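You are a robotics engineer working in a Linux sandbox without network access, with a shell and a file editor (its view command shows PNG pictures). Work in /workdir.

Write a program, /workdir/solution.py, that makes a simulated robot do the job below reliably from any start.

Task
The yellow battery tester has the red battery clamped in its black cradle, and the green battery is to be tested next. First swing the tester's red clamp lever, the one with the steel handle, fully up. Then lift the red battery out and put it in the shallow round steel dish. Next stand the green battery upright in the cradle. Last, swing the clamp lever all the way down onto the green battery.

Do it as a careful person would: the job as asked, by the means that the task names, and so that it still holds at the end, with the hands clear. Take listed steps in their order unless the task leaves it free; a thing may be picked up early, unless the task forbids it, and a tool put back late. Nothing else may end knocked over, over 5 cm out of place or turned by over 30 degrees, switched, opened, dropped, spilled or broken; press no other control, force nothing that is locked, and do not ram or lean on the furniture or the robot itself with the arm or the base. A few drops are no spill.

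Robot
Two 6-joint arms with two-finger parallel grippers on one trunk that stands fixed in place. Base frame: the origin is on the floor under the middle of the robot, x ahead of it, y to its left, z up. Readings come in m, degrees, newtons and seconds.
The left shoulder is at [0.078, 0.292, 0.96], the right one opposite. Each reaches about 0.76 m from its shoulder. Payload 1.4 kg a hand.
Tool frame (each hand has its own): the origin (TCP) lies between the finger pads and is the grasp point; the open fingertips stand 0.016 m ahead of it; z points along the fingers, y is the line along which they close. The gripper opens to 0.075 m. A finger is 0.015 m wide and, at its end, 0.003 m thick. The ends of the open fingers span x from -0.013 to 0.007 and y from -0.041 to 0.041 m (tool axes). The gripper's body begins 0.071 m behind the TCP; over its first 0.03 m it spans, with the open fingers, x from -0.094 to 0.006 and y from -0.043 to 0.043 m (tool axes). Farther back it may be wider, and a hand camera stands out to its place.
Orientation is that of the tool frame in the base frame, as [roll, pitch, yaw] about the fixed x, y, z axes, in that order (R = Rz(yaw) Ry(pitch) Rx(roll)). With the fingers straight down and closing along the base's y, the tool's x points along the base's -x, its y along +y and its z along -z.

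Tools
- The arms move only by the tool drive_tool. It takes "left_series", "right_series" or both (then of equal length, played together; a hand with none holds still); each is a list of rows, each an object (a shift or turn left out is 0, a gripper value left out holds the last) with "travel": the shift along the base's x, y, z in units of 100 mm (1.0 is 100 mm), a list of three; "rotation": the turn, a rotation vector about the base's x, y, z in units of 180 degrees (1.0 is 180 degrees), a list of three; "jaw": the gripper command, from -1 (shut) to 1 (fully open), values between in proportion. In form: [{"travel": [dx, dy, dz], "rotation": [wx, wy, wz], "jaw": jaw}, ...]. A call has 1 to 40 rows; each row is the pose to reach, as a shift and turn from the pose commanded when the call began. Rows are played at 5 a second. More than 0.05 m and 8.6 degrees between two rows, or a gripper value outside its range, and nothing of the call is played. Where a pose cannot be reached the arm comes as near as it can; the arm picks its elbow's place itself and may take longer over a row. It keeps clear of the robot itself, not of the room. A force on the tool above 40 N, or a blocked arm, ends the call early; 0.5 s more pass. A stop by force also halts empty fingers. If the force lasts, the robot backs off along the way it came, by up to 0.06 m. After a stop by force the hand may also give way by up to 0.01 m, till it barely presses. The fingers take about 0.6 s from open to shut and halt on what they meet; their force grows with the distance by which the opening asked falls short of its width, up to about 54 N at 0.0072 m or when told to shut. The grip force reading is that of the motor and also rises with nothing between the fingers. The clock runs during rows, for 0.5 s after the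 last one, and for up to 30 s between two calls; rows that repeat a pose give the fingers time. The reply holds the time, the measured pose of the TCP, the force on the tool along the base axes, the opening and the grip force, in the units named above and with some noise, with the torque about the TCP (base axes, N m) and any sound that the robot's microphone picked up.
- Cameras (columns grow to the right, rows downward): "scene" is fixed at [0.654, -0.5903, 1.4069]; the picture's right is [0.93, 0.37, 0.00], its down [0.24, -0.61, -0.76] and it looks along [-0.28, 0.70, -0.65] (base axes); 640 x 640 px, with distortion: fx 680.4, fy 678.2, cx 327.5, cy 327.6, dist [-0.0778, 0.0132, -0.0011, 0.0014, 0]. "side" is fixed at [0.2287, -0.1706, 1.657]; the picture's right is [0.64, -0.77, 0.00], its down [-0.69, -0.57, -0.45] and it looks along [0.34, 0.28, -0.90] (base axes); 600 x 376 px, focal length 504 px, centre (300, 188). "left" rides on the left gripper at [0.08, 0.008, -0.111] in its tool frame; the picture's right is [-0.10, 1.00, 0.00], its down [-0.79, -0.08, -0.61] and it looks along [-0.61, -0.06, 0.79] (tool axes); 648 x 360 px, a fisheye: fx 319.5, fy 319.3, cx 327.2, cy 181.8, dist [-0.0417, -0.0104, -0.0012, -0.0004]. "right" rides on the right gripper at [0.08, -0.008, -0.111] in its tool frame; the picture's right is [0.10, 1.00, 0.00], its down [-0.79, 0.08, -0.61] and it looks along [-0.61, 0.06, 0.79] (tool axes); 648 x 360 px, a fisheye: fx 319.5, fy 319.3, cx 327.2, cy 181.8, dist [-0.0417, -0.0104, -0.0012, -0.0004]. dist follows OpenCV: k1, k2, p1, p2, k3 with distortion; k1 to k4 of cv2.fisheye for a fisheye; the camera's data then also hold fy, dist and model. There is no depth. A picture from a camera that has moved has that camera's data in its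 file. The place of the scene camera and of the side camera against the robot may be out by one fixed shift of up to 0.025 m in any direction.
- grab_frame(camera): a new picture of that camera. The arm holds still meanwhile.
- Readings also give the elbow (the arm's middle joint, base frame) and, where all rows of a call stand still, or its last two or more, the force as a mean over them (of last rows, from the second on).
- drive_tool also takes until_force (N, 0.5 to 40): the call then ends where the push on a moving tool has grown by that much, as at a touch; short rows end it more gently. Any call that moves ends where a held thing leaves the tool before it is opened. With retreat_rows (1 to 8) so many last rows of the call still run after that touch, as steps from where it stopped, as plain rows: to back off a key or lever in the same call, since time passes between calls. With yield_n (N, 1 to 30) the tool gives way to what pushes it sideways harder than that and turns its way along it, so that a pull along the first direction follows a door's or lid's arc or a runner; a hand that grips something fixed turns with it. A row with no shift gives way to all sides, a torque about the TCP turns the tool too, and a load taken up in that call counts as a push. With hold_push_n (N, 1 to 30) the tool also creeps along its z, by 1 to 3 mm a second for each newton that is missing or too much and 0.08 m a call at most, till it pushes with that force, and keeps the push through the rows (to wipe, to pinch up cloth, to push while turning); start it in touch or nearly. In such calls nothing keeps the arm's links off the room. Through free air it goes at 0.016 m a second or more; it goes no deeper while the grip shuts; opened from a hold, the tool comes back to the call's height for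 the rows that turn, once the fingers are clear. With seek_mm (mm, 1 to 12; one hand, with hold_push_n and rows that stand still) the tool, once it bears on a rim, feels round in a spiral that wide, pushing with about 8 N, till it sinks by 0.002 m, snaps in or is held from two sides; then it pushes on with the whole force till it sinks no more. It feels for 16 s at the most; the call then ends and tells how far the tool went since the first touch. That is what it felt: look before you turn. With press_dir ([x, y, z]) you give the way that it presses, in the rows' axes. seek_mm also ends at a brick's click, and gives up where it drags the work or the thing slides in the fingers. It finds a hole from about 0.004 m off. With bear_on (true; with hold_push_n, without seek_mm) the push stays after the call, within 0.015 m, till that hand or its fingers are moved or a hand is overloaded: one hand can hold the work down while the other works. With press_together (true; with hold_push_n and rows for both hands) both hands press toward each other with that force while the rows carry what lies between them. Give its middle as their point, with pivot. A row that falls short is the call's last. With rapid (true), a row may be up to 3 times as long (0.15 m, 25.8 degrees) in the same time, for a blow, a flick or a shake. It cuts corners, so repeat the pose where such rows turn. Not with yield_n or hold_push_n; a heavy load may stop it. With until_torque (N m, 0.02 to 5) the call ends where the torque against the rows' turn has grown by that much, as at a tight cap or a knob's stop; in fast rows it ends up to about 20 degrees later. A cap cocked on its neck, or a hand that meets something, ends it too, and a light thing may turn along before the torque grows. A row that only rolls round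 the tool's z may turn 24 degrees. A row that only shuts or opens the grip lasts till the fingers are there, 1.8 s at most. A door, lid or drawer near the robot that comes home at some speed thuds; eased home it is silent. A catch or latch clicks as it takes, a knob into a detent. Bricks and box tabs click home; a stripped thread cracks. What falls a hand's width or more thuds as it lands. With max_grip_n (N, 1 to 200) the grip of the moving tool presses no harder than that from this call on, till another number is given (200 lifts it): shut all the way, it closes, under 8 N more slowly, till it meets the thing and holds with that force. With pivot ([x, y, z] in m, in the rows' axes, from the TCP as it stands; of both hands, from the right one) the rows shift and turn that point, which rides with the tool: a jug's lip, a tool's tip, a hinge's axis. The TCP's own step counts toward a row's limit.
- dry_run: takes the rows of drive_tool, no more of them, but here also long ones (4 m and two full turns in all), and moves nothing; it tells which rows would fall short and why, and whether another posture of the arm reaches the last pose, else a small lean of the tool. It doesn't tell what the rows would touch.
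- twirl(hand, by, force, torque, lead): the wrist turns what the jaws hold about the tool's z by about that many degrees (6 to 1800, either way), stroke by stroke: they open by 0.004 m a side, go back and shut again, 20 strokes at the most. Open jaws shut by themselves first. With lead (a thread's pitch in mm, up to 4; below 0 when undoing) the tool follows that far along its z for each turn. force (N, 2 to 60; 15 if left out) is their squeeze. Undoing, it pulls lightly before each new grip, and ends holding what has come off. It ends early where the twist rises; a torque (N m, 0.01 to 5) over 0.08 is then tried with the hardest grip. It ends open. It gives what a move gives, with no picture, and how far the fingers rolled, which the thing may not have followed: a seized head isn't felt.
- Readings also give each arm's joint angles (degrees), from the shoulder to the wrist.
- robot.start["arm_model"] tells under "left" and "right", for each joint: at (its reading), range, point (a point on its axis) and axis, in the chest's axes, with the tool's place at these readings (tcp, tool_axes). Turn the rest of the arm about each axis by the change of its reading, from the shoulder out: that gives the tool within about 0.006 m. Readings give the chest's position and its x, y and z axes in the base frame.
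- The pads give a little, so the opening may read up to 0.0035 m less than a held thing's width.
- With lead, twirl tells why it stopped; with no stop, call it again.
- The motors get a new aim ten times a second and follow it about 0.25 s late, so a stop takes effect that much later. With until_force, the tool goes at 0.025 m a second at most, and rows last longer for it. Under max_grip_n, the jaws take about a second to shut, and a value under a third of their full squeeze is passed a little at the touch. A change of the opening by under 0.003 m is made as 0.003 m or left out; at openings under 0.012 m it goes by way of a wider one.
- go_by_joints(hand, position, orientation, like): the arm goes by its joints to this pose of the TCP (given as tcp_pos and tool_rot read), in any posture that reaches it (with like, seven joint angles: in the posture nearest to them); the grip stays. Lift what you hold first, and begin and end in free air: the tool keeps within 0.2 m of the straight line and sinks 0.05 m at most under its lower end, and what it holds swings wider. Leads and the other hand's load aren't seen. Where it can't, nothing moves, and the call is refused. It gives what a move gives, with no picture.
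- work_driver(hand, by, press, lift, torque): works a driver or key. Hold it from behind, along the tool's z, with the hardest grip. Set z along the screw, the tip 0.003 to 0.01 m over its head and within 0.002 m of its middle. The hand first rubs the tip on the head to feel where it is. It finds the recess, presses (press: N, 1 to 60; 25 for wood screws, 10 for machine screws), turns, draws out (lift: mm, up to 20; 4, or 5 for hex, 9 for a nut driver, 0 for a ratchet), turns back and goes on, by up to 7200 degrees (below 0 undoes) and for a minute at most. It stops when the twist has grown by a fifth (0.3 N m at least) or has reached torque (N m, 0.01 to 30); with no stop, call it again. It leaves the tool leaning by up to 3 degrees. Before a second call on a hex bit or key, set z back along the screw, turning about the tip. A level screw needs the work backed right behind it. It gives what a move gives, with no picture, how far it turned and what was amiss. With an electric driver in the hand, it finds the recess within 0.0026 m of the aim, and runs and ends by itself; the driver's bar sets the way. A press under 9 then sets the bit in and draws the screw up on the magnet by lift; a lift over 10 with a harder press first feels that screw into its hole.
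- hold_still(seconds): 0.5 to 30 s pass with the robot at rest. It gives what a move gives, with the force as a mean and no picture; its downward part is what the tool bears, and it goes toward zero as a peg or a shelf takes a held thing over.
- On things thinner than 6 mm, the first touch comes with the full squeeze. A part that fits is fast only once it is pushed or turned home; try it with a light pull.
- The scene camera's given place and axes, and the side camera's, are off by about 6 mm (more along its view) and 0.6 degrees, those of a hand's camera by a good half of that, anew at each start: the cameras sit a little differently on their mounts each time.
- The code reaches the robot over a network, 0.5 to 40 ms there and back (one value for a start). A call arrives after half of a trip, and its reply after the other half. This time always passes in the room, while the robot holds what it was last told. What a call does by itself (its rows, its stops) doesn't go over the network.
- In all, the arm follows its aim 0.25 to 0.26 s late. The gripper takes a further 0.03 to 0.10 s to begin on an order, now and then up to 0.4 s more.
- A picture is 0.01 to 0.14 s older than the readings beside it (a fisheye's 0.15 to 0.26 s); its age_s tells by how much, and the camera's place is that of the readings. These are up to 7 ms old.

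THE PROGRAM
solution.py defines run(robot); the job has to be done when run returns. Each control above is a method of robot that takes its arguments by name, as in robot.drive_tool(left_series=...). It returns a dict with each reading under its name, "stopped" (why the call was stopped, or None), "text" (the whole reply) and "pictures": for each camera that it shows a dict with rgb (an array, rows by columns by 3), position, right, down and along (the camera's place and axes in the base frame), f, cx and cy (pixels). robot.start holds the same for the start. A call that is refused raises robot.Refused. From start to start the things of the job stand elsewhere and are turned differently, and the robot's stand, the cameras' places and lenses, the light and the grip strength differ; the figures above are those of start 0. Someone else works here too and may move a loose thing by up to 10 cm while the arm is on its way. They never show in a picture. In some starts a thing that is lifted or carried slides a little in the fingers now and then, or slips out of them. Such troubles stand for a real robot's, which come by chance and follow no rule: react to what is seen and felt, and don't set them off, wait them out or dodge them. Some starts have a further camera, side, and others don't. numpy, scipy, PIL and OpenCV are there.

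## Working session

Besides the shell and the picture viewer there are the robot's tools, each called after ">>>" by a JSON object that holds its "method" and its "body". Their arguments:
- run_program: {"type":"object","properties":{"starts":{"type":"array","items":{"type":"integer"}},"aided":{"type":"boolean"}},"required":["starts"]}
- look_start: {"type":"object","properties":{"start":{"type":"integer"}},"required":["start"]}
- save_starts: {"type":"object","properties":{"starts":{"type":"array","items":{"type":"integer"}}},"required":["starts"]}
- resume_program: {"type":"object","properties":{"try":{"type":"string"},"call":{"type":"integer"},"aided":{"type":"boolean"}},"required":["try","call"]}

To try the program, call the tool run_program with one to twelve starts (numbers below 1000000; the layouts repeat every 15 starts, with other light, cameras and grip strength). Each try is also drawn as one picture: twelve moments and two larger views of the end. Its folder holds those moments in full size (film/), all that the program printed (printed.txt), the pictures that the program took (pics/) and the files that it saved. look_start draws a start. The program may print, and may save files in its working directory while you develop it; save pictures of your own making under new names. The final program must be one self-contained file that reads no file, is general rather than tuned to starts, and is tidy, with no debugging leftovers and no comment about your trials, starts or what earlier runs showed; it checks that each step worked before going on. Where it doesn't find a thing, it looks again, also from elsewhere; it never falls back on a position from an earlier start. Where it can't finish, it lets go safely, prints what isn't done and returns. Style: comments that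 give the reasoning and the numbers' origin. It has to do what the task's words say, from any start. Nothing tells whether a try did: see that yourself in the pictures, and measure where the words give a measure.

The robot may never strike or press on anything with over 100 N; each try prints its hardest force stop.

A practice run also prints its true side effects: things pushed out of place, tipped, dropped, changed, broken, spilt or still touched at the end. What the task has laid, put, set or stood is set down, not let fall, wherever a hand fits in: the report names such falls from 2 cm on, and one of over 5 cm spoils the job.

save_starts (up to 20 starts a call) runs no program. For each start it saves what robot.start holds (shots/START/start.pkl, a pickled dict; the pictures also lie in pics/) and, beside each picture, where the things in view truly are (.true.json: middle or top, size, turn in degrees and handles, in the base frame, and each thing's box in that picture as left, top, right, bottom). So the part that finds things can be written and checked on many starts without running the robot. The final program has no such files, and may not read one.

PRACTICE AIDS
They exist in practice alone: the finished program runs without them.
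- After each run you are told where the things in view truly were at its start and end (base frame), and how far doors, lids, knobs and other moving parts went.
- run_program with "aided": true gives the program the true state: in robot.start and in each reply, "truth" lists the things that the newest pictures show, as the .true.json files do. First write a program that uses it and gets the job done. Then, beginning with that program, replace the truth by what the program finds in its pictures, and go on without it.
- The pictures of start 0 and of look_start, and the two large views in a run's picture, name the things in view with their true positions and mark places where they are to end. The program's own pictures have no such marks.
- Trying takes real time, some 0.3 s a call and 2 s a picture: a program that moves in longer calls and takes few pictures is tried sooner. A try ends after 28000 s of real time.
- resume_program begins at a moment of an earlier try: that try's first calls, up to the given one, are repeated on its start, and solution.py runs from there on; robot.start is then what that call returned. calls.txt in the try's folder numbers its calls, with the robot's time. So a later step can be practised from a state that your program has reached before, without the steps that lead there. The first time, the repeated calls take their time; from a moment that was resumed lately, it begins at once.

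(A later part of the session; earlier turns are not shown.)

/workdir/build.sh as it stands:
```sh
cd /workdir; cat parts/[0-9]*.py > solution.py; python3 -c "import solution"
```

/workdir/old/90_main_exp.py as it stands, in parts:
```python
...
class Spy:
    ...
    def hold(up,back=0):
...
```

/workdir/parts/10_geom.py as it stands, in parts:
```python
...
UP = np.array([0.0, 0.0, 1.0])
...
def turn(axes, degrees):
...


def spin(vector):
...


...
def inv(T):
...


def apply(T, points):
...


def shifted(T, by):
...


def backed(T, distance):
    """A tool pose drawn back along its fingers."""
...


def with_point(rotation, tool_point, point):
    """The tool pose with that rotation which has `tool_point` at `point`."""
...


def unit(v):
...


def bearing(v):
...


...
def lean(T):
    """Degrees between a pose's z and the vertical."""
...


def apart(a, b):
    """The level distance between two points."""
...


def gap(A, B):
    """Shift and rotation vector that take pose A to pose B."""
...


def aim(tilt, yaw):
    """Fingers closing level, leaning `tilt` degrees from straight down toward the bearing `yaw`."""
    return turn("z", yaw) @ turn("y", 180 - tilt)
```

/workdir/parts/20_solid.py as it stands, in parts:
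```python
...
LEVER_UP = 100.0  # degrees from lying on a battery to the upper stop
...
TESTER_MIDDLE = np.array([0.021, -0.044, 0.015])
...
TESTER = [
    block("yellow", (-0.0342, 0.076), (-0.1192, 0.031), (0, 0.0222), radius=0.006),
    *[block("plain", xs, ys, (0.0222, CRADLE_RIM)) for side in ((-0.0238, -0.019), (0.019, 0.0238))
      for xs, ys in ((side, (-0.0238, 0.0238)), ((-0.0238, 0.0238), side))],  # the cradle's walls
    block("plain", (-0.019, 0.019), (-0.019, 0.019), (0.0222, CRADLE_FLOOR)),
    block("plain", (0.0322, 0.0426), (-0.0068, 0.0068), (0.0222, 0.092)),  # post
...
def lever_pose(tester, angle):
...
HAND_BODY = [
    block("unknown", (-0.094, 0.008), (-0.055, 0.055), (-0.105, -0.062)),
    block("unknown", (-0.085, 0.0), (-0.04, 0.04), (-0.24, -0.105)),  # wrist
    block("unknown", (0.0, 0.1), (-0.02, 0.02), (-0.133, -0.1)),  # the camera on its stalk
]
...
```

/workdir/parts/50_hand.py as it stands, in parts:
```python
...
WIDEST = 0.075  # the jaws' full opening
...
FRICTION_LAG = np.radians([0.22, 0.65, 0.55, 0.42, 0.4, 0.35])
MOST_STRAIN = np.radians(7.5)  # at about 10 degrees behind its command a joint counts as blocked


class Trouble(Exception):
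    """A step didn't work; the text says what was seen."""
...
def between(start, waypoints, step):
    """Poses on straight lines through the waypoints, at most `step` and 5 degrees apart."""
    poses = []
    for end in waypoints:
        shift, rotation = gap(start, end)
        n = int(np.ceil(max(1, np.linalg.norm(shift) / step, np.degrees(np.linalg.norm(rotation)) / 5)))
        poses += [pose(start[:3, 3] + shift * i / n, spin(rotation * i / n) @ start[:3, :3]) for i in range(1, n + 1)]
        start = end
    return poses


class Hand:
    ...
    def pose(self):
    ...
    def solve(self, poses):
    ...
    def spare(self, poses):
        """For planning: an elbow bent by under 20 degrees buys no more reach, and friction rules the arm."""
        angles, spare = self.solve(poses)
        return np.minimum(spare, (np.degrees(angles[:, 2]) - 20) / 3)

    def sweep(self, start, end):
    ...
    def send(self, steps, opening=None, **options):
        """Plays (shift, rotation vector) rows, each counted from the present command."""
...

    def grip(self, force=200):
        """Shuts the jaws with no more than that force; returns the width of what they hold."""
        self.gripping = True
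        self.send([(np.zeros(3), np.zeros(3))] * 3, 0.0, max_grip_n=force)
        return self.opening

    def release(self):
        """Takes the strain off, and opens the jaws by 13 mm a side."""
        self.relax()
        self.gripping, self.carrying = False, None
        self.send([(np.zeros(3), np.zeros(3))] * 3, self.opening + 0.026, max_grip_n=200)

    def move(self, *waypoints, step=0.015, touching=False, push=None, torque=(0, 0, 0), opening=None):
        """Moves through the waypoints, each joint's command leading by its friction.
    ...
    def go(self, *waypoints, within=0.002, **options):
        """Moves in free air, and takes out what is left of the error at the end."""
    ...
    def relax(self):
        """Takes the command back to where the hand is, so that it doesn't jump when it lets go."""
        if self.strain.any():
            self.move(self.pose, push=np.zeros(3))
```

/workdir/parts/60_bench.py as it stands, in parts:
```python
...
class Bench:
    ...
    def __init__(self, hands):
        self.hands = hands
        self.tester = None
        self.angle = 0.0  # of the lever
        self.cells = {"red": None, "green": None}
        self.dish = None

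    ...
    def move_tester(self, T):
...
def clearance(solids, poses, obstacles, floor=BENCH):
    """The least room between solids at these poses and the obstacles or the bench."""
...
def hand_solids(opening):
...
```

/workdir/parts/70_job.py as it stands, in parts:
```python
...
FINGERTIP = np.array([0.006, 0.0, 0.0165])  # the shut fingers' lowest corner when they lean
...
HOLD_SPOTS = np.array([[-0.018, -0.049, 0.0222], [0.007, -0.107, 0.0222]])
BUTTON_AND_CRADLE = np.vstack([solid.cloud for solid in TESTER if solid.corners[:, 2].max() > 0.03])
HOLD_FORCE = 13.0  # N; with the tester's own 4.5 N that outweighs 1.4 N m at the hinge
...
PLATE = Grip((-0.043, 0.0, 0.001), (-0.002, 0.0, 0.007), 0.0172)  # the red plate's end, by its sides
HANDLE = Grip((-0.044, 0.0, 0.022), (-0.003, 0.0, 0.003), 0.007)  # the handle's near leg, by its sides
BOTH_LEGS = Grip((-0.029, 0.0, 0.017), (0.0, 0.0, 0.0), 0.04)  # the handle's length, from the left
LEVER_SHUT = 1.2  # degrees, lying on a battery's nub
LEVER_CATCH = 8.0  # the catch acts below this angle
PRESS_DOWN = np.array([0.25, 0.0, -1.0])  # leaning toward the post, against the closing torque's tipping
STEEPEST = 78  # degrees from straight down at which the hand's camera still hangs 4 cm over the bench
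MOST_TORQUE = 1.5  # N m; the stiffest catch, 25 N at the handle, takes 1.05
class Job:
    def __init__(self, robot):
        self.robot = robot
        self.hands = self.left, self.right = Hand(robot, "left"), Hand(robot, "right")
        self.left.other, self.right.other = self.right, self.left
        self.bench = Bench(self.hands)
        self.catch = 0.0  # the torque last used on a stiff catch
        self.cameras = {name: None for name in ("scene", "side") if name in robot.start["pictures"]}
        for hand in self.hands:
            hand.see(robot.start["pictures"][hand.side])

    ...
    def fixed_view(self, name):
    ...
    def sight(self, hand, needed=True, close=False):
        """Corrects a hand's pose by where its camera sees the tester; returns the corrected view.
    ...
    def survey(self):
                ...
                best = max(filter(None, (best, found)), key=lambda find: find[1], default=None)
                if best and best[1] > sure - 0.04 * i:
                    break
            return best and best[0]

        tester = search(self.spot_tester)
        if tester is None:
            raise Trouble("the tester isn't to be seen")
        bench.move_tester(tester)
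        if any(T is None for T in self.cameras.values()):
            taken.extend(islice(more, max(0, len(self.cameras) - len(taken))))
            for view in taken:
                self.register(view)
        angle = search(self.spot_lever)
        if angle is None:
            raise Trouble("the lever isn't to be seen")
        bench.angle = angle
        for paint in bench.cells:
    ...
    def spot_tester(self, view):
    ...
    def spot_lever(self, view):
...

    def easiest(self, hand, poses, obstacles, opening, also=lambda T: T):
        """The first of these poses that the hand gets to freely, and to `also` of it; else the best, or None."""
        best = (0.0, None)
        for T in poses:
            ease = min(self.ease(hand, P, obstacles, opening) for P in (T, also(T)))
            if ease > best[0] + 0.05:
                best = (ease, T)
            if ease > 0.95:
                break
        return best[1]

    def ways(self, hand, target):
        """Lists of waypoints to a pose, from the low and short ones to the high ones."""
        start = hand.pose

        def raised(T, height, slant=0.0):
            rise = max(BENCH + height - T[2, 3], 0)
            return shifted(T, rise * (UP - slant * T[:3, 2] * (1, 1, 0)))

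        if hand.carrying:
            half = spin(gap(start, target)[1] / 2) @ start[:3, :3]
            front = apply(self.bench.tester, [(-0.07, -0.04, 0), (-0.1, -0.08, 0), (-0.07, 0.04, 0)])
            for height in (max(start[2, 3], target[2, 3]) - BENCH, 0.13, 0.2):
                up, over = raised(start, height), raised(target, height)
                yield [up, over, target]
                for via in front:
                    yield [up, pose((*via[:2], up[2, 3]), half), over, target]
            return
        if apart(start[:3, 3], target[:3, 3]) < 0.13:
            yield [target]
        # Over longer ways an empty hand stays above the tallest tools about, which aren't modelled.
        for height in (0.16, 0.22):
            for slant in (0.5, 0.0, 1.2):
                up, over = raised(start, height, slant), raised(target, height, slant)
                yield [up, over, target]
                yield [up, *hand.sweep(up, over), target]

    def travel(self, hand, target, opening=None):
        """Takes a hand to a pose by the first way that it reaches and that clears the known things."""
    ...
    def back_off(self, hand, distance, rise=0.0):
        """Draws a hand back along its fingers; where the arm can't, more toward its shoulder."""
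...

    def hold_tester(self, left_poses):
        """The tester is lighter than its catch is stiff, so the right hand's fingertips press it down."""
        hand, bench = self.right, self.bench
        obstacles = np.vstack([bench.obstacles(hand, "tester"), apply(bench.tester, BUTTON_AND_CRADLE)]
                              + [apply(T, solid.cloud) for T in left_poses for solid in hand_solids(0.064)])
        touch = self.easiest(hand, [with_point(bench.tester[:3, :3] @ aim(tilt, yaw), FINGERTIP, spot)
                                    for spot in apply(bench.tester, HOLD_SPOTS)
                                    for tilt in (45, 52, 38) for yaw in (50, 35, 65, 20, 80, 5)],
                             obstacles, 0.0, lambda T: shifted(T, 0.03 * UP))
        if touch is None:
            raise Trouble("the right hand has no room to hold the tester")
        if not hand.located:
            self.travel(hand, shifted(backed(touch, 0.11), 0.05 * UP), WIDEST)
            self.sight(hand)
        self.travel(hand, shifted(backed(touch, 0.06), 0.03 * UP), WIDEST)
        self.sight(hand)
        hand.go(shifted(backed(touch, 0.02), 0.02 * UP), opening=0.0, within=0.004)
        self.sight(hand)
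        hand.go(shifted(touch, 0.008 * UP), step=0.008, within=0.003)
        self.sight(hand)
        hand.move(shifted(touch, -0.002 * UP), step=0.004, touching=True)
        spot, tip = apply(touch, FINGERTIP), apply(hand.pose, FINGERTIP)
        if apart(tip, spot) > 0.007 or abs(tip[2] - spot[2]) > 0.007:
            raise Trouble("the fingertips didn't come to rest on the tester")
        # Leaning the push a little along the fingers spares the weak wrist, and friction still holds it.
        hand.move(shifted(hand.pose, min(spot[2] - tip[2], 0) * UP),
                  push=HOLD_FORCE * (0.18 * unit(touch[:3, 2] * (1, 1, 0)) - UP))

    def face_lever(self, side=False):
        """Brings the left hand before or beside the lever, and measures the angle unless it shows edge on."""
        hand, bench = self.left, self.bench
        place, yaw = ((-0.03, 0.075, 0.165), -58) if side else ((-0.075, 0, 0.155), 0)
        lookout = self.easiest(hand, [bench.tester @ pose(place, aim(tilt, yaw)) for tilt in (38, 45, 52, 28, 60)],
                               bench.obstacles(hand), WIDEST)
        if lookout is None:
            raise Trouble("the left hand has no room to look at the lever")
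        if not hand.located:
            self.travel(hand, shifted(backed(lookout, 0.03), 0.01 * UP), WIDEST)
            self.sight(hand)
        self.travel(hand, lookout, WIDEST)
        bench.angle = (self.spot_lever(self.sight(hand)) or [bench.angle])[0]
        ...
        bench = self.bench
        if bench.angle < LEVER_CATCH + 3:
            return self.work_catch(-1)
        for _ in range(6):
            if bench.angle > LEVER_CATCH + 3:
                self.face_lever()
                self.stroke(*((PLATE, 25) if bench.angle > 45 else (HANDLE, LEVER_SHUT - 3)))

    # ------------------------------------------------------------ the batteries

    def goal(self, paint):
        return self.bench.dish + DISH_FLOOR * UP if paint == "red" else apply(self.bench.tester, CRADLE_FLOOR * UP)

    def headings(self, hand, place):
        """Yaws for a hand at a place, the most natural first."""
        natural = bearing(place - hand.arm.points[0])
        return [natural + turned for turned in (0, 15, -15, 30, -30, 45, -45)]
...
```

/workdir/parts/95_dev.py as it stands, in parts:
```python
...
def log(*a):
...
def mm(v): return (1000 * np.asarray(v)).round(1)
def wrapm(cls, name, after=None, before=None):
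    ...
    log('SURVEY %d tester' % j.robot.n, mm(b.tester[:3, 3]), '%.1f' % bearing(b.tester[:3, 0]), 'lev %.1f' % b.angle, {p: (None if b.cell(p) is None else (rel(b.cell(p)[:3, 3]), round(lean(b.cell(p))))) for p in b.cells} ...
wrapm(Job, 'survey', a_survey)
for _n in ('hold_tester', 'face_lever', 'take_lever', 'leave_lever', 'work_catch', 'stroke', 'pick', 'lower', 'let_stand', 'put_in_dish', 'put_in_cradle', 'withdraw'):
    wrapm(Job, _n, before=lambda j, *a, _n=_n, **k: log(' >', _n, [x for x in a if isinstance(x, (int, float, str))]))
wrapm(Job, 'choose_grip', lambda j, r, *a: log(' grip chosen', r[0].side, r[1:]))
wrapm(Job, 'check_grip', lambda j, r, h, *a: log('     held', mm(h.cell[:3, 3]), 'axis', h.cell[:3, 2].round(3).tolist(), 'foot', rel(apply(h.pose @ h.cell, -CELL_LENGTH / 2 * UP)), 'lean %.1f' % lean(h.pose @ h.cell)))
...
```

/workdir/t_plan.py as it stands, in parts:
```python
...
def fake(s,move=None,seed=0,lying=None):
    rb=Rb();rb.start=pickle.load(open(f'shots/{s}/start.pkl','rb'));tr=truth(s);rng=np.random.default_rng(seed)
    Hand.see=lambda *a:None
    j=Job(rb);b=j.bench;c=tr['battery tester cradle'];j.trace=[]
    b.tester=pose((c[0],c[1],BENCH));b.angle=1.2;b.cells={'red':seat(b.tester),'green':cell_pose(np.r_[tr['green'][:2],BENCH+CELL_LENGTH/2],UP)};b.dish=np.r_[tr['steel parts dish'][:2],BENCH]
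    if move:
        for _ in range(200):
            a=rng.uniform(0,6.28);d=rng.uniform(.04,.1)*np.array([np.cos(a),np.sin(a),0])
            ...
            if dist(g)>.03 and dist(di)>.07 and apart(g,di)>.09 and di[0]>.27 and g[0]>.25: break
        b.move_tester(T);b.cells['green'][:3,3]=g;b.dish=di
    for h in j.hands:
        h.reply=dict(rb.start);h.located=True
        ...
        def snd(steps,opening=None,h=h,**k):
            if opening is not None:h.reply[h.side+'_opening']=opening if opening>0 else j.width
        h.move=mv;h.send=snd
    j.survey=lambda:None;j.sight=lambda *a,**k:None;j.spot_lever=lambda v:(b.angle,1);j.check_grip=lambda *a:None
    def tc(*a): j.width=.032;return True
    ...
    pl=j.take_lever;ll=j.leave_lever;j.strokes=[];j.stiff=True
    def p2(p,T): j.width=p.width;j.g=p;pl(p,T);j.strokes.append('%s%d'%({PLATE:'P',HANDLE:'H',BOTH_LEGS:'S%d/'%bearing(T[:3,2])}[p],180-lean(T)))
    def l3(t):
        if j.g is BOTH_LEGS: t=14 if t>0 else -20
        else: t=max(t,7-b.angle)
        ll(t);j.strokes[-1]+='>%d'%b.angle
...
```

```bash
cd /workdir && mkdir -p old/v3 && cp parts/*.py old/v3/ && python - <<'E'
import re
def sub(path, a, b, n=1):
    s=open(path).read(); assert s.count(a)>=1, (path,a); open(path,'w').write(s.replace(a,b) if n==0 else s.replace(a,b,n))
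H='parts/50_hand.py'; J='parts/70_job.py'; G='parts/10_geom.py'
sub(G,'''def aim(tilt''','''def part_way(A, B, share):
    shift, rotation = gap(A, B)
    return pose(A[:3, 3] + share * shift, spin(share * rotation) @ A[:3, :3])


def aim(tilt''')
sub(H,'''        poses += [pose(start[:3, 3] + shift * i / n, spin(rotation * i / n) @ start[:3, :3]) for i in range(1, n + 1)]''',
'''        poses += [part_way(start, end, i / n) for i in range(1, n + 1)]''')
sub(H,'''MOST_STRAIN = np.radians(7.5)  # at about 10 degrees behind its command a joint counts as blocked
''','''MOST_STRAIN = np.radians(7.5)  # at about 10 degrees behind its command a joint counts as blocked
BEAM = (0.16, 0.88)  # x and z up to which the robot keeps a hand's camera off its own shoulder beam
''')
sub(H,'''        """For planning: an elbow bent by under 20 degrees buys no more reach, and friction rules the arm."""
        angles, spare = self.solve(poses)
        return np.minimum(spare, (np.degrees(angles[:, 2]) - 20) / 3)
''','''        """For planning: the joints' degrees to spare, or less near full stretch or near the robot's beam.

        An elbow bent by under 20 degrees buys no more reach, and friction rules the arm there.
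        """
        angles, spare = self.solve(poses)
        camera = np.array([apply(T, HAND_BODY[-1].corners) for T in poses]) - self.offset
        room = (camera[..., ::2] - BEAM).max(2).min(1)
        return np.min([spare, (np.degrees(angles[:, 2]) - 20) / 3, room / 0.002], axis=0)
''')
sub(H,'''    def grip(self, force=200):
        """Shuts the jaws with no more than that force; returns the width of what they hold."""
        self.gripping = True
        self.send([(np.zeros(3), np.zeros(3))] * 3, 0.0, max_grip_n=force)
        return self.opening
''','''    def grip(self, down_to=0.0):
        """Shuts the jaws, but no further than that opening; returns the width of what they hold."""
        self.gripping = True
        self.send([(np.zeros(3), np.zeros(3))] * 3, down_to)
        return self.opening
''')
sub(H,'''self.opening + 0.026, max_grip_n=200)''','''self.opening + 0.026)''')
sub(H,'''        if self.strain.any():
            self.move(self.pose, push=np.zeros(3))
''','''        if self.strain.any():
            try:
                self.move(self.pose, push=np.zeros(3))
            finally:
                self.strain = np.zeros(6)
''')

s=open(J).read()
a=s.index('    def hold_tester('); b=s.index('    # ------------------------------------------------------------ the batteries')
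s=s[:a]+'''    def hold_tester(self, left_poses):
        """The tester is lighter than its catch is stiff, so the right hand's fingertips press it down."""
        hand, bench = self.right, self.bench
        obstacles = np.vstack([bench.obstacles(hand, "tester"), apply(bench.tester, BUTTON_AND_CRADLE)]
                              + [apply(T, solid.cloud) for T in left_poses for solid in hand_solids(0.064)])
        for spot in apply(bench.tester, HOLD_SPOTS):
            touch = self.easiest(hand, [with_point(bench.tester[:3, :3] @ aim(tilt, yaw), FINGERTIP, spot)
                                        for tilt in (38, 45, 52) for yaw in (35, 50, 20, 65, 5)],
                                 obstacles, 0.0, lambda T: shifted(T, 0.03 * UP), least=0.3)
            if touch is not None:
                break
        else:
            raise Trouble("the right hand has no room to hold the tester")
        if not hand.located:
            self.travel(hand, shifted(backed(touch, 0.11), 0.05 * UP), WIDEST)
            self.sight(hand)
        self.travel(hand, shifted(backed(touch, 0.06), 0.03 * UP), WIDEST)
        self.sight(hand)
        hand.go(shifted(backed(touch, 0.02), 0.02 * UP), opening=0.0, within=0.004)
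        self.sight(hand)
        hand.go(shifted(touch, 0.008 * UP), step=0.008, within=0.003)
        self.sight(hand)
        hand.move(shifted(touch, -0.002 * UP), step=0.004, touching=True)
        # Leaning the push along the fingers spares the weak wrist, and friction still holds it.
        # The links bend under the load, so the push is renewed from where the hand has got to.
        push = HOLD_FORCE * (0.3 * unit(touch[:3, 2] * (1, 1, 0)) - UP)
        for share in (0.4, 1):
            tip = apply(hand.pose, FINGERTIP)
            if apart(tip, spot) > 0.008 or abs(tip[2] - spot[2]) > 0.008:
                raise Trouble("the fingertips didn't come to rest on the tester")
            hand.move(hand.pose, touching=True, push=share * push)

    def face_lever(self, side=False):
        """Brings the left hand before or beside the lever, and measures the angle unless it shows edge on."""
        hand, bench = self.left, self.bench
        place, yaw = ((-0.03, 0.075, 0.165), -58) if side else ((-0.075, 0, 0.155), 0)
        lookout = self.easiest(hand, [bench.tester @ pose(place, aim(tilt, yaw)) for tilt in (38, 45, 52, 28, 60)],
                               bench.obstacles(hand), WIDEST)
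        if lookout is None:
            raise Trouble("the left hand has no room to look at the lever")
        if not hand.located:
            self.travel(hand, shifted(backed(lookout, 0.03), 0.01 * UP), WIDEST)
            self.sight(hand)
        self.travel(hand, lookout, WIDEST)
        if self.tester_touched:
            self.follow_tester()
        bench.angle = (self.spot_lever(self.sight(hand)) or [bench.angle])[0]

    def follow_tester(self):
        """A hand on the lever drags the light tester by as much as its own error; the fixed cameras tell."""
        found = next(filter(None, (self.spot_tester(self.fixed_view(name)) for name in self.cameras)), None)
        if found:
            self.bench.move_tester(found[0])
        self.tester_touched = False

    def on_lever(self, grip, tilt, yaw=0):
        bench = self.bench
        return with_point(bench.tester[:3, :3] @ aim(tilt, yaw), grip.tool,
                          apply(lever_pose(bench.tester, bench.angle), grip.lever))

    def swung(self, T, degrees, place=None):
        """A hand on the lever, once that has turned and the tester has gone to `place`."""
        tester = self.bench.tester
        return lever_pose(tester if place is None else place, degrees) @ inv(lever_pose(tester, 0)) @ T

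    def take_lever(self, grip, target):
        hand = self.left
        self.travel(hand, backed(target, 0.04), grip.width + 0.024)
        self.sight(hand, needed=False, close=True)
        hand.go(backed(target, 0.022), step=0.008, within=0.003)
        self.sight(hand, close=True)
        hand.go(target, step=0.005)
        self.tester_touched = True
        # 10 mm short gives the full squeeze, yet can't spin the tester far should the handle slip.
        if abs(hand.grip(grip.width - 0.01) - grip.width) > 0.0045:
            raise Trouble(f"the fingers shut to {hand.opening * 1000:.0f} mm, which isn't the lever's width")

    def leave_lever(self, turned):
        hand, bench = self.left, self.bench
        bench.angle = np.clip(bench.angle + turned, LEVER_SHUT, LEVER_UP)
        hand.release()
        self.back_off(hand, 0.04)

    def stroke(self, grip, to, place=None):
        """Turns the lever toward an angle as far as one grip allows, and slides the tester to `place`.

        The hand holds hard and turns with the lever: a torque doesn't drag the tester as a push would.
        With no place given, the tester goes back toward where it first stood.
        """
        hand, bench = self.left, self.bench
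        obstacles, whole = bench.obstacles(hand, "lever"), to - bench.angle
        best = (0.0, None, 0.0)
        for tilt in range(STEEPEST, 0, -6):
            target = self.on_lever(grip, tilt)
            ease = self.ease(hand, target, obstacles, grip.width + 0.024)
            for by in np.linspace(0, whole, int(abs(whole) / 6) + 2)[1:]:
                if ease < 0.3 or not 0 < tilt - by <= STEEPEST:
                    break
                ease = min(ease, self.ease(hand, self.swung(target, by), obstacles, grip.width + 0.026))
                if ease >= 0.3 and abs(by) + 5 * ease > best[0]:
                    best = (abs(by) + 5 * ease, target, by)
        _, target, by = best
        if target is None:
            raise Trouble("the left hand has no room to turn the lever")
        self.take_lever(grip, target)
        start = hand.pose
        while abs(by) > 6 and hand.spare([self.swung(start, by)])[0] < 0:  # a close look may cost reach
            by -= 3 * np.sign(by)
        places = [part_way(bench.tester, bench.home if place is None else place, s) for s in (1, 0.6, 0.3, 0)]
        place = places[np.minimum(hand.spare([self.swung(start, by, T) for T in places]), 1).argmax()]
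        free = max(by, min(0, LEVER_CATCH - bench.angle))
        hand.move(*[self.swung(start, share * free, part_way(bench.tester, place, share))
                    for share in np.linspace(0, 1, int(abs(free) / 3) + 4)], touching=True)
        if by < free:  # into the catch, with as much force as the wrist can spare
            hand.move(self.swung(start, by, place), touching=True, push=place[:3, :3] @ PRESS_DOWN * 7)
        bench.move_tester(place)
        self.leave_lever(by)

    def side_grip(self, way, place, least):
        """The pose for taking both legs of the handle, were the tester at `place`; None if there is no room.

        The jaws have to be within 14 degrees of square: any more and their squeeze spins the tester.
        """
        hand, bench = self.left, self.bench
        seated = list(filter(bench.seated, bench.cells))
        obstacles = bench.obstacles(hand, "tester", "lever", *seated)
        if clearance(TESTER[:1], [place], obstacles, 0) < 0.008 and not np.allclose(place, bench.tester):
            return None
        poses = [self.swung(self.on_lever(BOTH_LEGS, tilt, yaw), 0, place)
                 for yaw in (-87, -82, -77) for tilt in (66, 60, 72, 54, 78)]
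        about = lever_pose(place, 13 if way > 0 else -8) @ inv(lever_pose(place, 0))
        return self.easiest(hand, poses, obstacles, BOTH_LEGS.width + 0.026, lambda T: about @ T, least)

    def work_catch(self, way):
        """Turns the lever out of its catch (+1) or into it (-1), holding the handle by both its legs.

        A pinch slips at a third of a N m, so it serves only where this grip has no room. The torque grows
        in small steps, each counted from where the hand is, so nothing is wound up when the catch gives.
        """
        hand, bench = self.left, self.bench
        self.face_lever(side=True)
        target = self.side_grip(way, bench.tester, 0.45)
        if target is None:  # at the end of the arm's reach, the tester is first turned a little toward it
            places = [bench.home @ pose(TESTER_MIDDLE + (dx, 0, 0), turn("z", yaw)) @ pose(-TESTER_MIDDLE)
                      for dx, yaw in ((0, 0), (0, 10), (-0.015, 14), (0, 18), (-0.03, 18))]
            place = next((T for T in places if self.side_grip(way, T, 0.8) is not None), None)
            if place is not None:
                self.face_lever()
                self.stroke(HANDLE, bench.angle, place)
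                self.face_lever(side=True)
            target = self.side_grip(way, bench.tester, 0.0)
        grip = BOTH_LEGS
        if target is None:
            self.face_lever()
            grip, target = HANDLE, self.easiest(hand, [self.on_lever(HANDLE, tilt) for tilt in (62, 70, 54, 78, 46)],
                                                bench.obstacles(hand, "lever"), HANDLE.width + 0.026,
                                                lambda T: self.swung(T, 18 if way > 0 else -10))
        if target is None:
            raise Trouble("the left hand has no room to grip the handle")
        if way > 0:
            self.hold_tester([target, backed(target, 0.04), self.swung(target, 15)])
        self.take_lever(grip, target)
        start, width = hand.pose, hand.opening
        axis, handle = apply(pose(rotation=bench.tester[:3, :3]), [(0, 1, 0), grip.lever])
        # On the way down, 10 N at the handle for each N m keep the tester from tipping; the rest is torque.
        force = bench.tester[:3, :3] @ PRESS_DOWN * (10 if way < 0 else 0)
        torque = (way - np.cross(handle, force) @ axis) * axis
        # Shutting takes about what opening took; each further try gets more.
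        most = MOST_TORQUE if way > 0 else min(self.catch + 0.3, MOST_TORQUE)
        for self.catch in np.arange(0.2, most + 0.05, 0.1):
            hand.move(self.swung(hand.pose, 0.5 * way), touching=True,
                      push=self.catch * force, torque=self.catch * torque)
            turned = np.degrees(gap(start, hand.pose)[1] @ axis)
            # The pads alone give 6 degrees for each N m; closing jaws mean that the handle is slipping.
            if turned > LEVER_CATCH + 4 or hand.opening < width - 0.002:
                break
        self.leave_lever(turned)

    def raise_lever(self):
        bench = self.bench
        if bench.angle < LEVER_CATCH:
            return self.work_catch(+1)
        self.face_lever()
        for _ in range(5):
            if LEVER_CATCH - 2 < bench.angle < LEVER_UP - 3:
                self.stroke(HANDLE if bench.angle < 25 else PLATE, LEVER_UP + 2)
                self.face_lever()

    def lower_lever(self):
        bench = self.bench
        if bench.angle < LEVER_CATCH + 3:
            return self.work_catch(-1)
        for _ in range(6):
            if bench.angle > LEVER_CATCH + 3:
                self.face_lever()
                self.stroke(*((PLATE, 25) if bench.angle > 45 else (HANDLE, LEVER_SHUT - 3)))

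'''+s[b:]
open(J,'w').write(s)
sub(J,'''    def easiest(self, hand, poses, obstacles, opening, also=lambda T: T):
        """The first of these poses that the hand gets to freely, and to `also` of it; else the best, or None."""
        best = (0.0, None)''','''    def easiest(self, hand, poses, obstacles, opening, also=lambda T: T, least=0.0):
        """The first of these poses that the hand gets to freely, and to `also` of it; else the best, or None."""
        best = (least - 0.05, None)''')
sub(J,'''        self.catch = 0.0''','''        self.tester_touched = False  # since a fixed camera last saw it
        self.catch = 0.0''')
sub(J,'''        bench.move_tester(tester)
        if any''','''        if bench.tester is None or not self.tester_touched and apart(tester[:3, 3], bench.tester[:3, 3]) > 0.025:
            bench.home = tester  # where someone else has put it, it is to stay
        bench.move_tester(tester)
        self.tester_touched = False
        if any''')
sub(J,'''            half = spin(gap(start, target)[1] / 2) @ start[:3, :3]''','''            half = part_way(start, target, 0.5)[:3, :3]''')
sub('parts/60_bench.py','''        self.tester = None
''','''        self.tester = None
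        self.home = None  # where the tester stood before the hands touched it
''')
sub('t_plan.py','b.angle=1.2;','b.home=b.tester;b.angle=1.2;')
sub('t_plan.py','b.move_tester(T);','b.move_tester(T);b.home=T;')
sub('t_plan.py','j.survey=lambda:None;','j.survey=j.follow_tester=lambda:None;')
sub('t_plan.py',"'S%d/'%bearing(T[:3,2])","'S%d(%d,%d)/'%(bearing(T[:3,2])-bearing(b.tester[:3,0]),1000*(b.tester-b.home)[0,3],bearing(b.tester[:3,0]))")
sub('t_plan.py',"else: t=max(t,7-b.angle)","elif t: t=max(t,7-b.angle)")
sub('parts/95_dev.py',"""wrapm(Job, 'survey', a_survey)""","""wrapm(Job, 'survey', a_survey)
def a_ft(j, r): log('   TESTER off home', mm((j.bench.tester - j.bench.home)[:2, 3]), '%.1f' % (bearing(j.bench.tester[:3, 0]) - bearing(j.bench.home[:3, 0])))
wrapm(Job, 'follow_tester', a_ft); wrapm(Job, 'survey', a_ft)
wrapm(Job, 'take_lever', before=lambda j, g, T: log('  target tilt %.0f yaw %.0f' % (180 - lean(T), bearing(T[:3, 2]) - bearing(j.bench.tester[:3, 0]))))""")
E
cat dev.py | head -20; (python t_plan.py - 1 0 1 2 3 4 5 6 7 > o1.txt 2>&1 &  python t_plan.py - 1 8 9 10 11 12 13 14 > o2.txt 2>&1; wait); cat o1.txt o2.txt
```

```text
import glob,json,pickle,sys,os
for f in sorted(glob.glob('/workdir/parts/[0-8]*.py')): exec(compile(open(f).read(),f,'exec'))
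np.set_printoptions(precision=4,suppress=True,linewidth=170)
def loadpic(path):
    p=json.load(open(path+'.json'));p['rgb']=cv2.imread(path+'.png')[:,:,::-1].copy();return p
def truth(s):
    T={}
    for f in glob.glob(f'/workdir/shots/{s%15}/pics/*.true.json'):
        for t in json.load(open(f))['things']:
            n=t['name']
            if n=='torch battery': n='red' if t['centre'][2]>0.82 else 'green'
            T[n]=np.array(t.get('centre',t.get('top')))
    return T
def draw(v,items,z=3,crop=None,flip=None,edges=False):
    im=cv2.resize(np.clip(v.rgb,0,255).astype(np.uint8)[:,:,::-1],None,fx=z,fy=z,interpolation=cv2.INTER_CUBIC)
    allp=[]
    for k,(solids,T) in enumerate(items):
        if edges:
            P,N,C=v.edges(solids,T,items[:k]+items[k+1:]); px=v.project(apply(T,P)) if len(P) else np.zeros((0,2))
        else:
0 0  T [0.6  0.07] G [0.   0.09] D [ 0.51 -0.18] [52/35 y-54] [52/35 y-54] [52/35 y-54] [52/35 y-54] [52/35 y-54] [52/35 y-54] [52/35 y-54] [52/35 y-54] [52/35 y-54] [52/35 y-54] minspare 1 Step: swing the lever up ["Trouble: the fingers shut to 30 mm, which isn't the lever's width"] 10 Trouble: the fingers shut to 30 mm, which isn't the lever's width 8s
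1 0  T [0.5  0.14] G [-0.14  0.15] D [ 0.37 -0.18] [52/35 y-54] [52/35 y-54] [52/35 y-54] [52/35 y-54] [52/35 y-54] [52/35 y-54] [52/35 y-54] [52/35 y-54] [52/35 y-54] [52/35 y-54] minspare 1 Step: swing the lever up ["Trouble: the fingers shut to 30 mm, which isn't the lever's width"] 10 Trouble: the fingers shut to 30 mm, which isn't the lever's width 7s
2 0  T [ 0.55 -0.04] G [0.   0.12] D [ 0.46 -0.26] [52/35 y-54] [52/35 y-54] [52/35 y-54] [52/35 y-54] [52/35 y-54] [52/35 y-54] [52/35 y-54] [52/35 y-54] [52/35 y-54] [52/35 y-54] minspare 1 Step: swing the lever up ["Trouble: the fingers shut to 30 mm, which isn't the lever's width"] 10 Trouble: the fingers shut to 30 mm, which isn't the lever's width 8s
3 0  T [0.55 0.01] G [0.   0.12] D [ 0.46 -0.21] [52/35 y-54] [52/35 y-54] [52/35 y-54] [52/35 y-54] [52/35 y-54] [52/35 y-54] [52/35 y-54] [52/35 y-54] [52/35 y-54] [52/35 y-54] minspare 1 Step: swing the lever up ["Trouble: the fingers shut to 30 mm, which isn't the lever's width"] 10 Trouble: the fingers shut to 30 mm, which isn't the lever's width 8s
4 0  T [0.5  0.15] G [-0.03  0.15] D [ 0.31 -0.01] [45/49 y-55] [45/49 y-55] [45/49 y-55] [45/49 y-55] [45/49 y-55] [45/49 y-55] [45/49 y-55] [45/49 y-55] [45/49 y-55] [45/49 y-55] minspare 1 Step: swing the lever up ["Trouble: the fingers shut to 30 mm, which isn't the lever's width"] 10 Trouble: the fingers shut to 30 mm, which isn't the lever's width 8s
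5 0  T [0.55 0.1 ] G [-0.08  0.09] D [ 0.38 -0.17] [52/35 y-54] [52/35 y-54] [52/35 y-54] [52/35 y-54] [52/35 y-54] [52/35 y-54] [52/35 y-54] [52/35 y-54] [52/35 y-54] [52/35 y-54] minspare -0 Step: swing the lever up ["Trouble: the fingers shut to 30 mm, which isn't the lever's width"] 10 Trouble: the fingers shut to 30 mm, which isn't the lever's width 8s
6 0  T [0.45 0.12] G [-0.07 -0.01] D [ 0.29 -0.15] [52/35 y-54] [52/35 y-54] [52/35 y-54] [52/35 y-54] [52/35 y-54] [52/35 y-54] [52/35 y-54] [52/35 y-54] [52/35 y-54] [52/35 y-54] minspare 1 Step: swing the lever up ["Trouble: the fingers shut to 30 mm, which isn't the lever's width"] 10 Trouble: the fingers shut to 30 mm, which isn't the lever's width 7s
7 0  T [0.5  0.04] G [-0.04  0.2 ] D [ 0.37 -0.07] [38/64 y-54] [38/64 y-54] [38/64 y-54] [38/64 y-54] [38/64 y-54] [38/64 y-54] [38/64 y-54] [38/64 y-54] [38/64 y-54] [38/64 y-54] minspare 2 Step: swing the lever up ["Trouble: the fingers shut to 30 mm, which isn't the lever's width"] 10 Trouble: the fingers shut to 30 mm, which isn't the lever's width 8s
8 0  T [0.5  0.09] G [-0.07  0.07] D [ 0.35 -0.19] [52/35 y-54] [52/35 y-54] [52/35 y-54] [52/35 y-54] [52/35 y-54] [52/35 y-54] [52/35 y-54] [52/35 y-54] [52/35 y-54] [52/35 y-54] minspare 1 Step: swing the lever up ["Trouble: the fingers shut to 30 mm, which isn't the lever's width"] 10 Trouble: the fingers shut to 30 mm, which isn't the lever's width 6s
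9 0  T [0.55 0.16] G [0.   0.12] D [ 0.46 -0.06] [52/35 y-54] [52/35 y-54] [52/35 y-54] [52/35 y-54] [52/35 y-54] [52/35 y-54] [52/35 y-54] [52/35 y-54] [52/35 y-54] [52/35 y-54] minspare 2 Step: swing the lever up ["Trouble: the fingers shut to 30 mm, which isn't the lever's width"] 10 Trouble: the fingers shut to 30 mm, which isn't the lever's width 8s
10 0  T [0.5  0.18] G [-0.03  0.15] D [ 0.29 -0.09] [52/35 y-54] [52/35 y-54] [52/35 y-54] [52/35 y-54] [52/35 y-54] [52/35 y-54] [52/35 y-54] [52/35 y-54] [52/35 y-54] [52/35 y-54] minspare 2 Step: swing the lever up ["Trouble: the fingers shut to 30 mm, which isn't the lever's width"] 10 Trouble: the fingers shut to 30 mm, which isn't the lever's width 7s
11 0  T [0.5  0.06] G [0.   0.12] D [ 0.41 -0.16] [52/35 y-54] [52/35 y-54] [52/35 y-54] [52/35 y-54] [52/35 y-54] [52/35 y-54] [52/35 y-54] [52/35 y-54] [52/35 y-54] [52/35 y-54] minspare 1 Step: swing the lever up ["Trouble: the fingers shut to 30 mm, which isn't the lever's width"] 10 Trouble: the fingers shut to 30 mm, which isn't the lever's width 7s
12 0  T [0.5 0.1] G [-0.03  0.15] D [ 0.41 -0.26] [52/35 y-54] [52/35 y-54] [52/35 y-54] [52/35 y-54] [52/35 y-54] [52/35 y-54] [52/35 y-54] [52/35 y-54] [52/35 y-54] [52/35 y-54] minspare 1 Step: swing the lever up ["Trouble: the fingers shut to 30 mm, which isn't the lever's width"] 10 Trouble: the fingers shut to 30 mm, which isn't the lever's width 7s
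13 0  T [0.6  0.11] G [0.   0.12] D [ 0.51 -0.11] H78>1 [45/59 y-58] [45/59 y-58] [45/59 y-58] [45/59 y-58] [45/59 y-58] [45/59 y-58] [45/59 y-58] [45/59 y-58] [45/59 y-58] [45/59 y-58] minspare 1 Step: swing the lever up ["Trouble: the fingers shut to 30 mm, which isn't the lever's width"] 10 Trouble: the fingers shut to 30 mm, which isn't the lever's width 10s
14 0  T [0.6  0.06] G [0.   0.12] D [ 0.51 -0.16] H78>1 [45/59 y-58] [45/59 y-58] [45/59 y-58] [45/59 y-58] [45/59 y-58] [45/59 y-58] [45/59 y-58] [45/59 y-58] [45/59 y-58] [45/59 y-58] minspare 1 Step: swing the lever up ["Trouble: the fingers shut to 30 mm, which isn't the lever's width"] 10 Trouble: the fingers shut to 30 mm, which isn't the lever's width 10s
```

```bash
cd /workdir && sed -i "s/opening if opening>0 else j.width/j.width if h.gripping else opening/" t_plan.py && (python t_plan.py - 1 0 1 2 3 4 5 6 7 > o1.txt 2>&1 &  python t_plan.py - 1 8 9 10 11 12 13 14 > o2.txt 2>&1; wait); cat o1.txt o2.txt; sh build.sh
```

```text
0 0  T [0.6  0.07] G [0.   0.09] D [ 0.51 -0.18] l50/-22 l45/-13 [52/35 y-54] S-77(0,0)/72>15 H78>49 P78>84 P78>100 P42>65 P42>30 H42>7 S-87(0,0)/78>1 minspare 1  [] 0 Done. 6s
1 0  T [0.5  0.14] G [-0.14  0.15] D [ 0.37 -0.18] l45/10 l45/-31 [52/35 y-54] S-82(0,0)/65>15 H78>73 P78>100 P17>42 H30>7 S-87(0,0)/65>1 minspare 1  [] 0 Done. 5s
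2 0  T [ 0.55 -0.04] G [0.   0.12] D [ 0.46 -0.26] r54/-1 l45/-24 [52/35 y-54] S-77(0,0)/60>15 H78>49 P78>78 P78>100 P48>71 P48>42 H42>9 S-87(0,0)/65>1 minspare 1  [] 0 Done. 5s
3 0  T [0.55 0.01] G [0.   0.12] D [ 0.46 -0.21] r45/-12 l50/-19 [52/35 y-54] S-77(0,0)/60>15 H78>55 P78>90 P78>100 P42>65 P36>25 H48>7 S-87(0,0)/65>1 minspare 1  [] 0 Done. 6s
4 0  T [0.5  0.15] G [-0.03  0.15] D [ 0.31 -0.01] l45/11 l45/0 [45/49 y-55] S-82(0,0)/60>15 H78>73 P78>100 P17>42 H30>7 S-87(0,0)/65>1 minspare 1  [] 0 Done. 5s
5 0  T [0.55 0.1 ] G [-0.08  0.09] D [ 0.38 -0.17] l45/-6 r50/49 [52/35 y-54] S-82(0,0)/65>15 H78>61 P78>100 P30>53 P48>25 H48>7 S-87(0,0)/65>1 minspare -0  [] 0 Done. 5s
6 0  T [0.45 0.12] G [-0.07 -0.01] D [ 0.29 -0.15] l45/-10 l45/-31 [52/35 y-54] S-87(0,0)/65>15 H78>78 P72>100 P12>36 H36>7 S-87(0,0)/65>1 minspare 1  [] 0 Done. 5s
7 0  T [0.5  0.04] G [-0.04  0.2 ] D [ 0.37 -0.07] r45/7 l50/-9 [38/64 y-54] S-87(0,0)/65>15 H78>67 P78>100 P30>53 P48>25 H48>7 S-87(0,0)/65>1 minspare 2  [] 0 Done. 5s
8 0  T [0.5  0.09] G [-0.07  0.07] D [ 0.35 -0.19] l45/-10 l45/-20 [52/35 y-54] S-87(0,0)/65>15 H78>67 P78>100 P24>48 P54>25 H48>7 S-87(0,0)/65>1 minspare 1  [] 0 Done. 5s
9 0  T [0.55 0.16] G [0.   0.12] D [ 0.46 -0.06] l50/0 l50/-2 [52/35 y-54] S-77(0,0)/60>15 H78>67 P78>100 P30>53 P48>25 H48>7 S-87(0,0)/65>1 minspare 2  [] 0 Done. 5s
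10 0  T [0.5  0.18] G [-0.03  0.15] D [ 0.29 -0.09] l50/0 l50/3 [52/35 y-54] S-77(0,0)/60>15 H78>73 P78>100 P17>42 H30>7 S-87(0,0)/65>1 minspare 2  [] 0 Done. 5s
11 0  T [0.5  0.06] G [0.   0.12] D [ 0.41 -0.16] r45/9 r50/47 [52/35 y-54] S-87(0,0)/60>15 H78>67 P78>100 P24>48 P54>25 H48>7 S-87(0,0)/65>1 minspare 1  [] 0 Done. 5s
12 0  T [0.5 0.1] G [-0.03  0.15] D [ 0.41 -0.26] r45/11 l45/-7 [52/35 y-54] S-87(0,0)/60>15 H78>67 P78>100 P24>48 P54>25 H48>7 S-87(0,0)/65>1 minspare 1  [] 0 Done. 5s
13 0  T [0.6  0.11] G [0.   0.12] D [ 0.51 -0.11] l45/10 l45/-7 H78>1 [45/59 y-58] S-77(-7,9)/65>15 H78>55 P78>90 P78>100 P42>65 P36>25 H48>7 S-82(0,0)/65>1 minspare 1  [] 0 Done. 7s
14 0  T [0.6  0.06] G [0.   0.12] D [ 0.51 -0.16] l45/-8 l45/-12 H78>1 [45/59 y-58] S-77(-7,9)/65>15 H78>49 P78>84 P78>100 P48>71 P42>36 H42>7 S-87(0,0)/78>1 minspare 1  [] 0 Done. 7s
```

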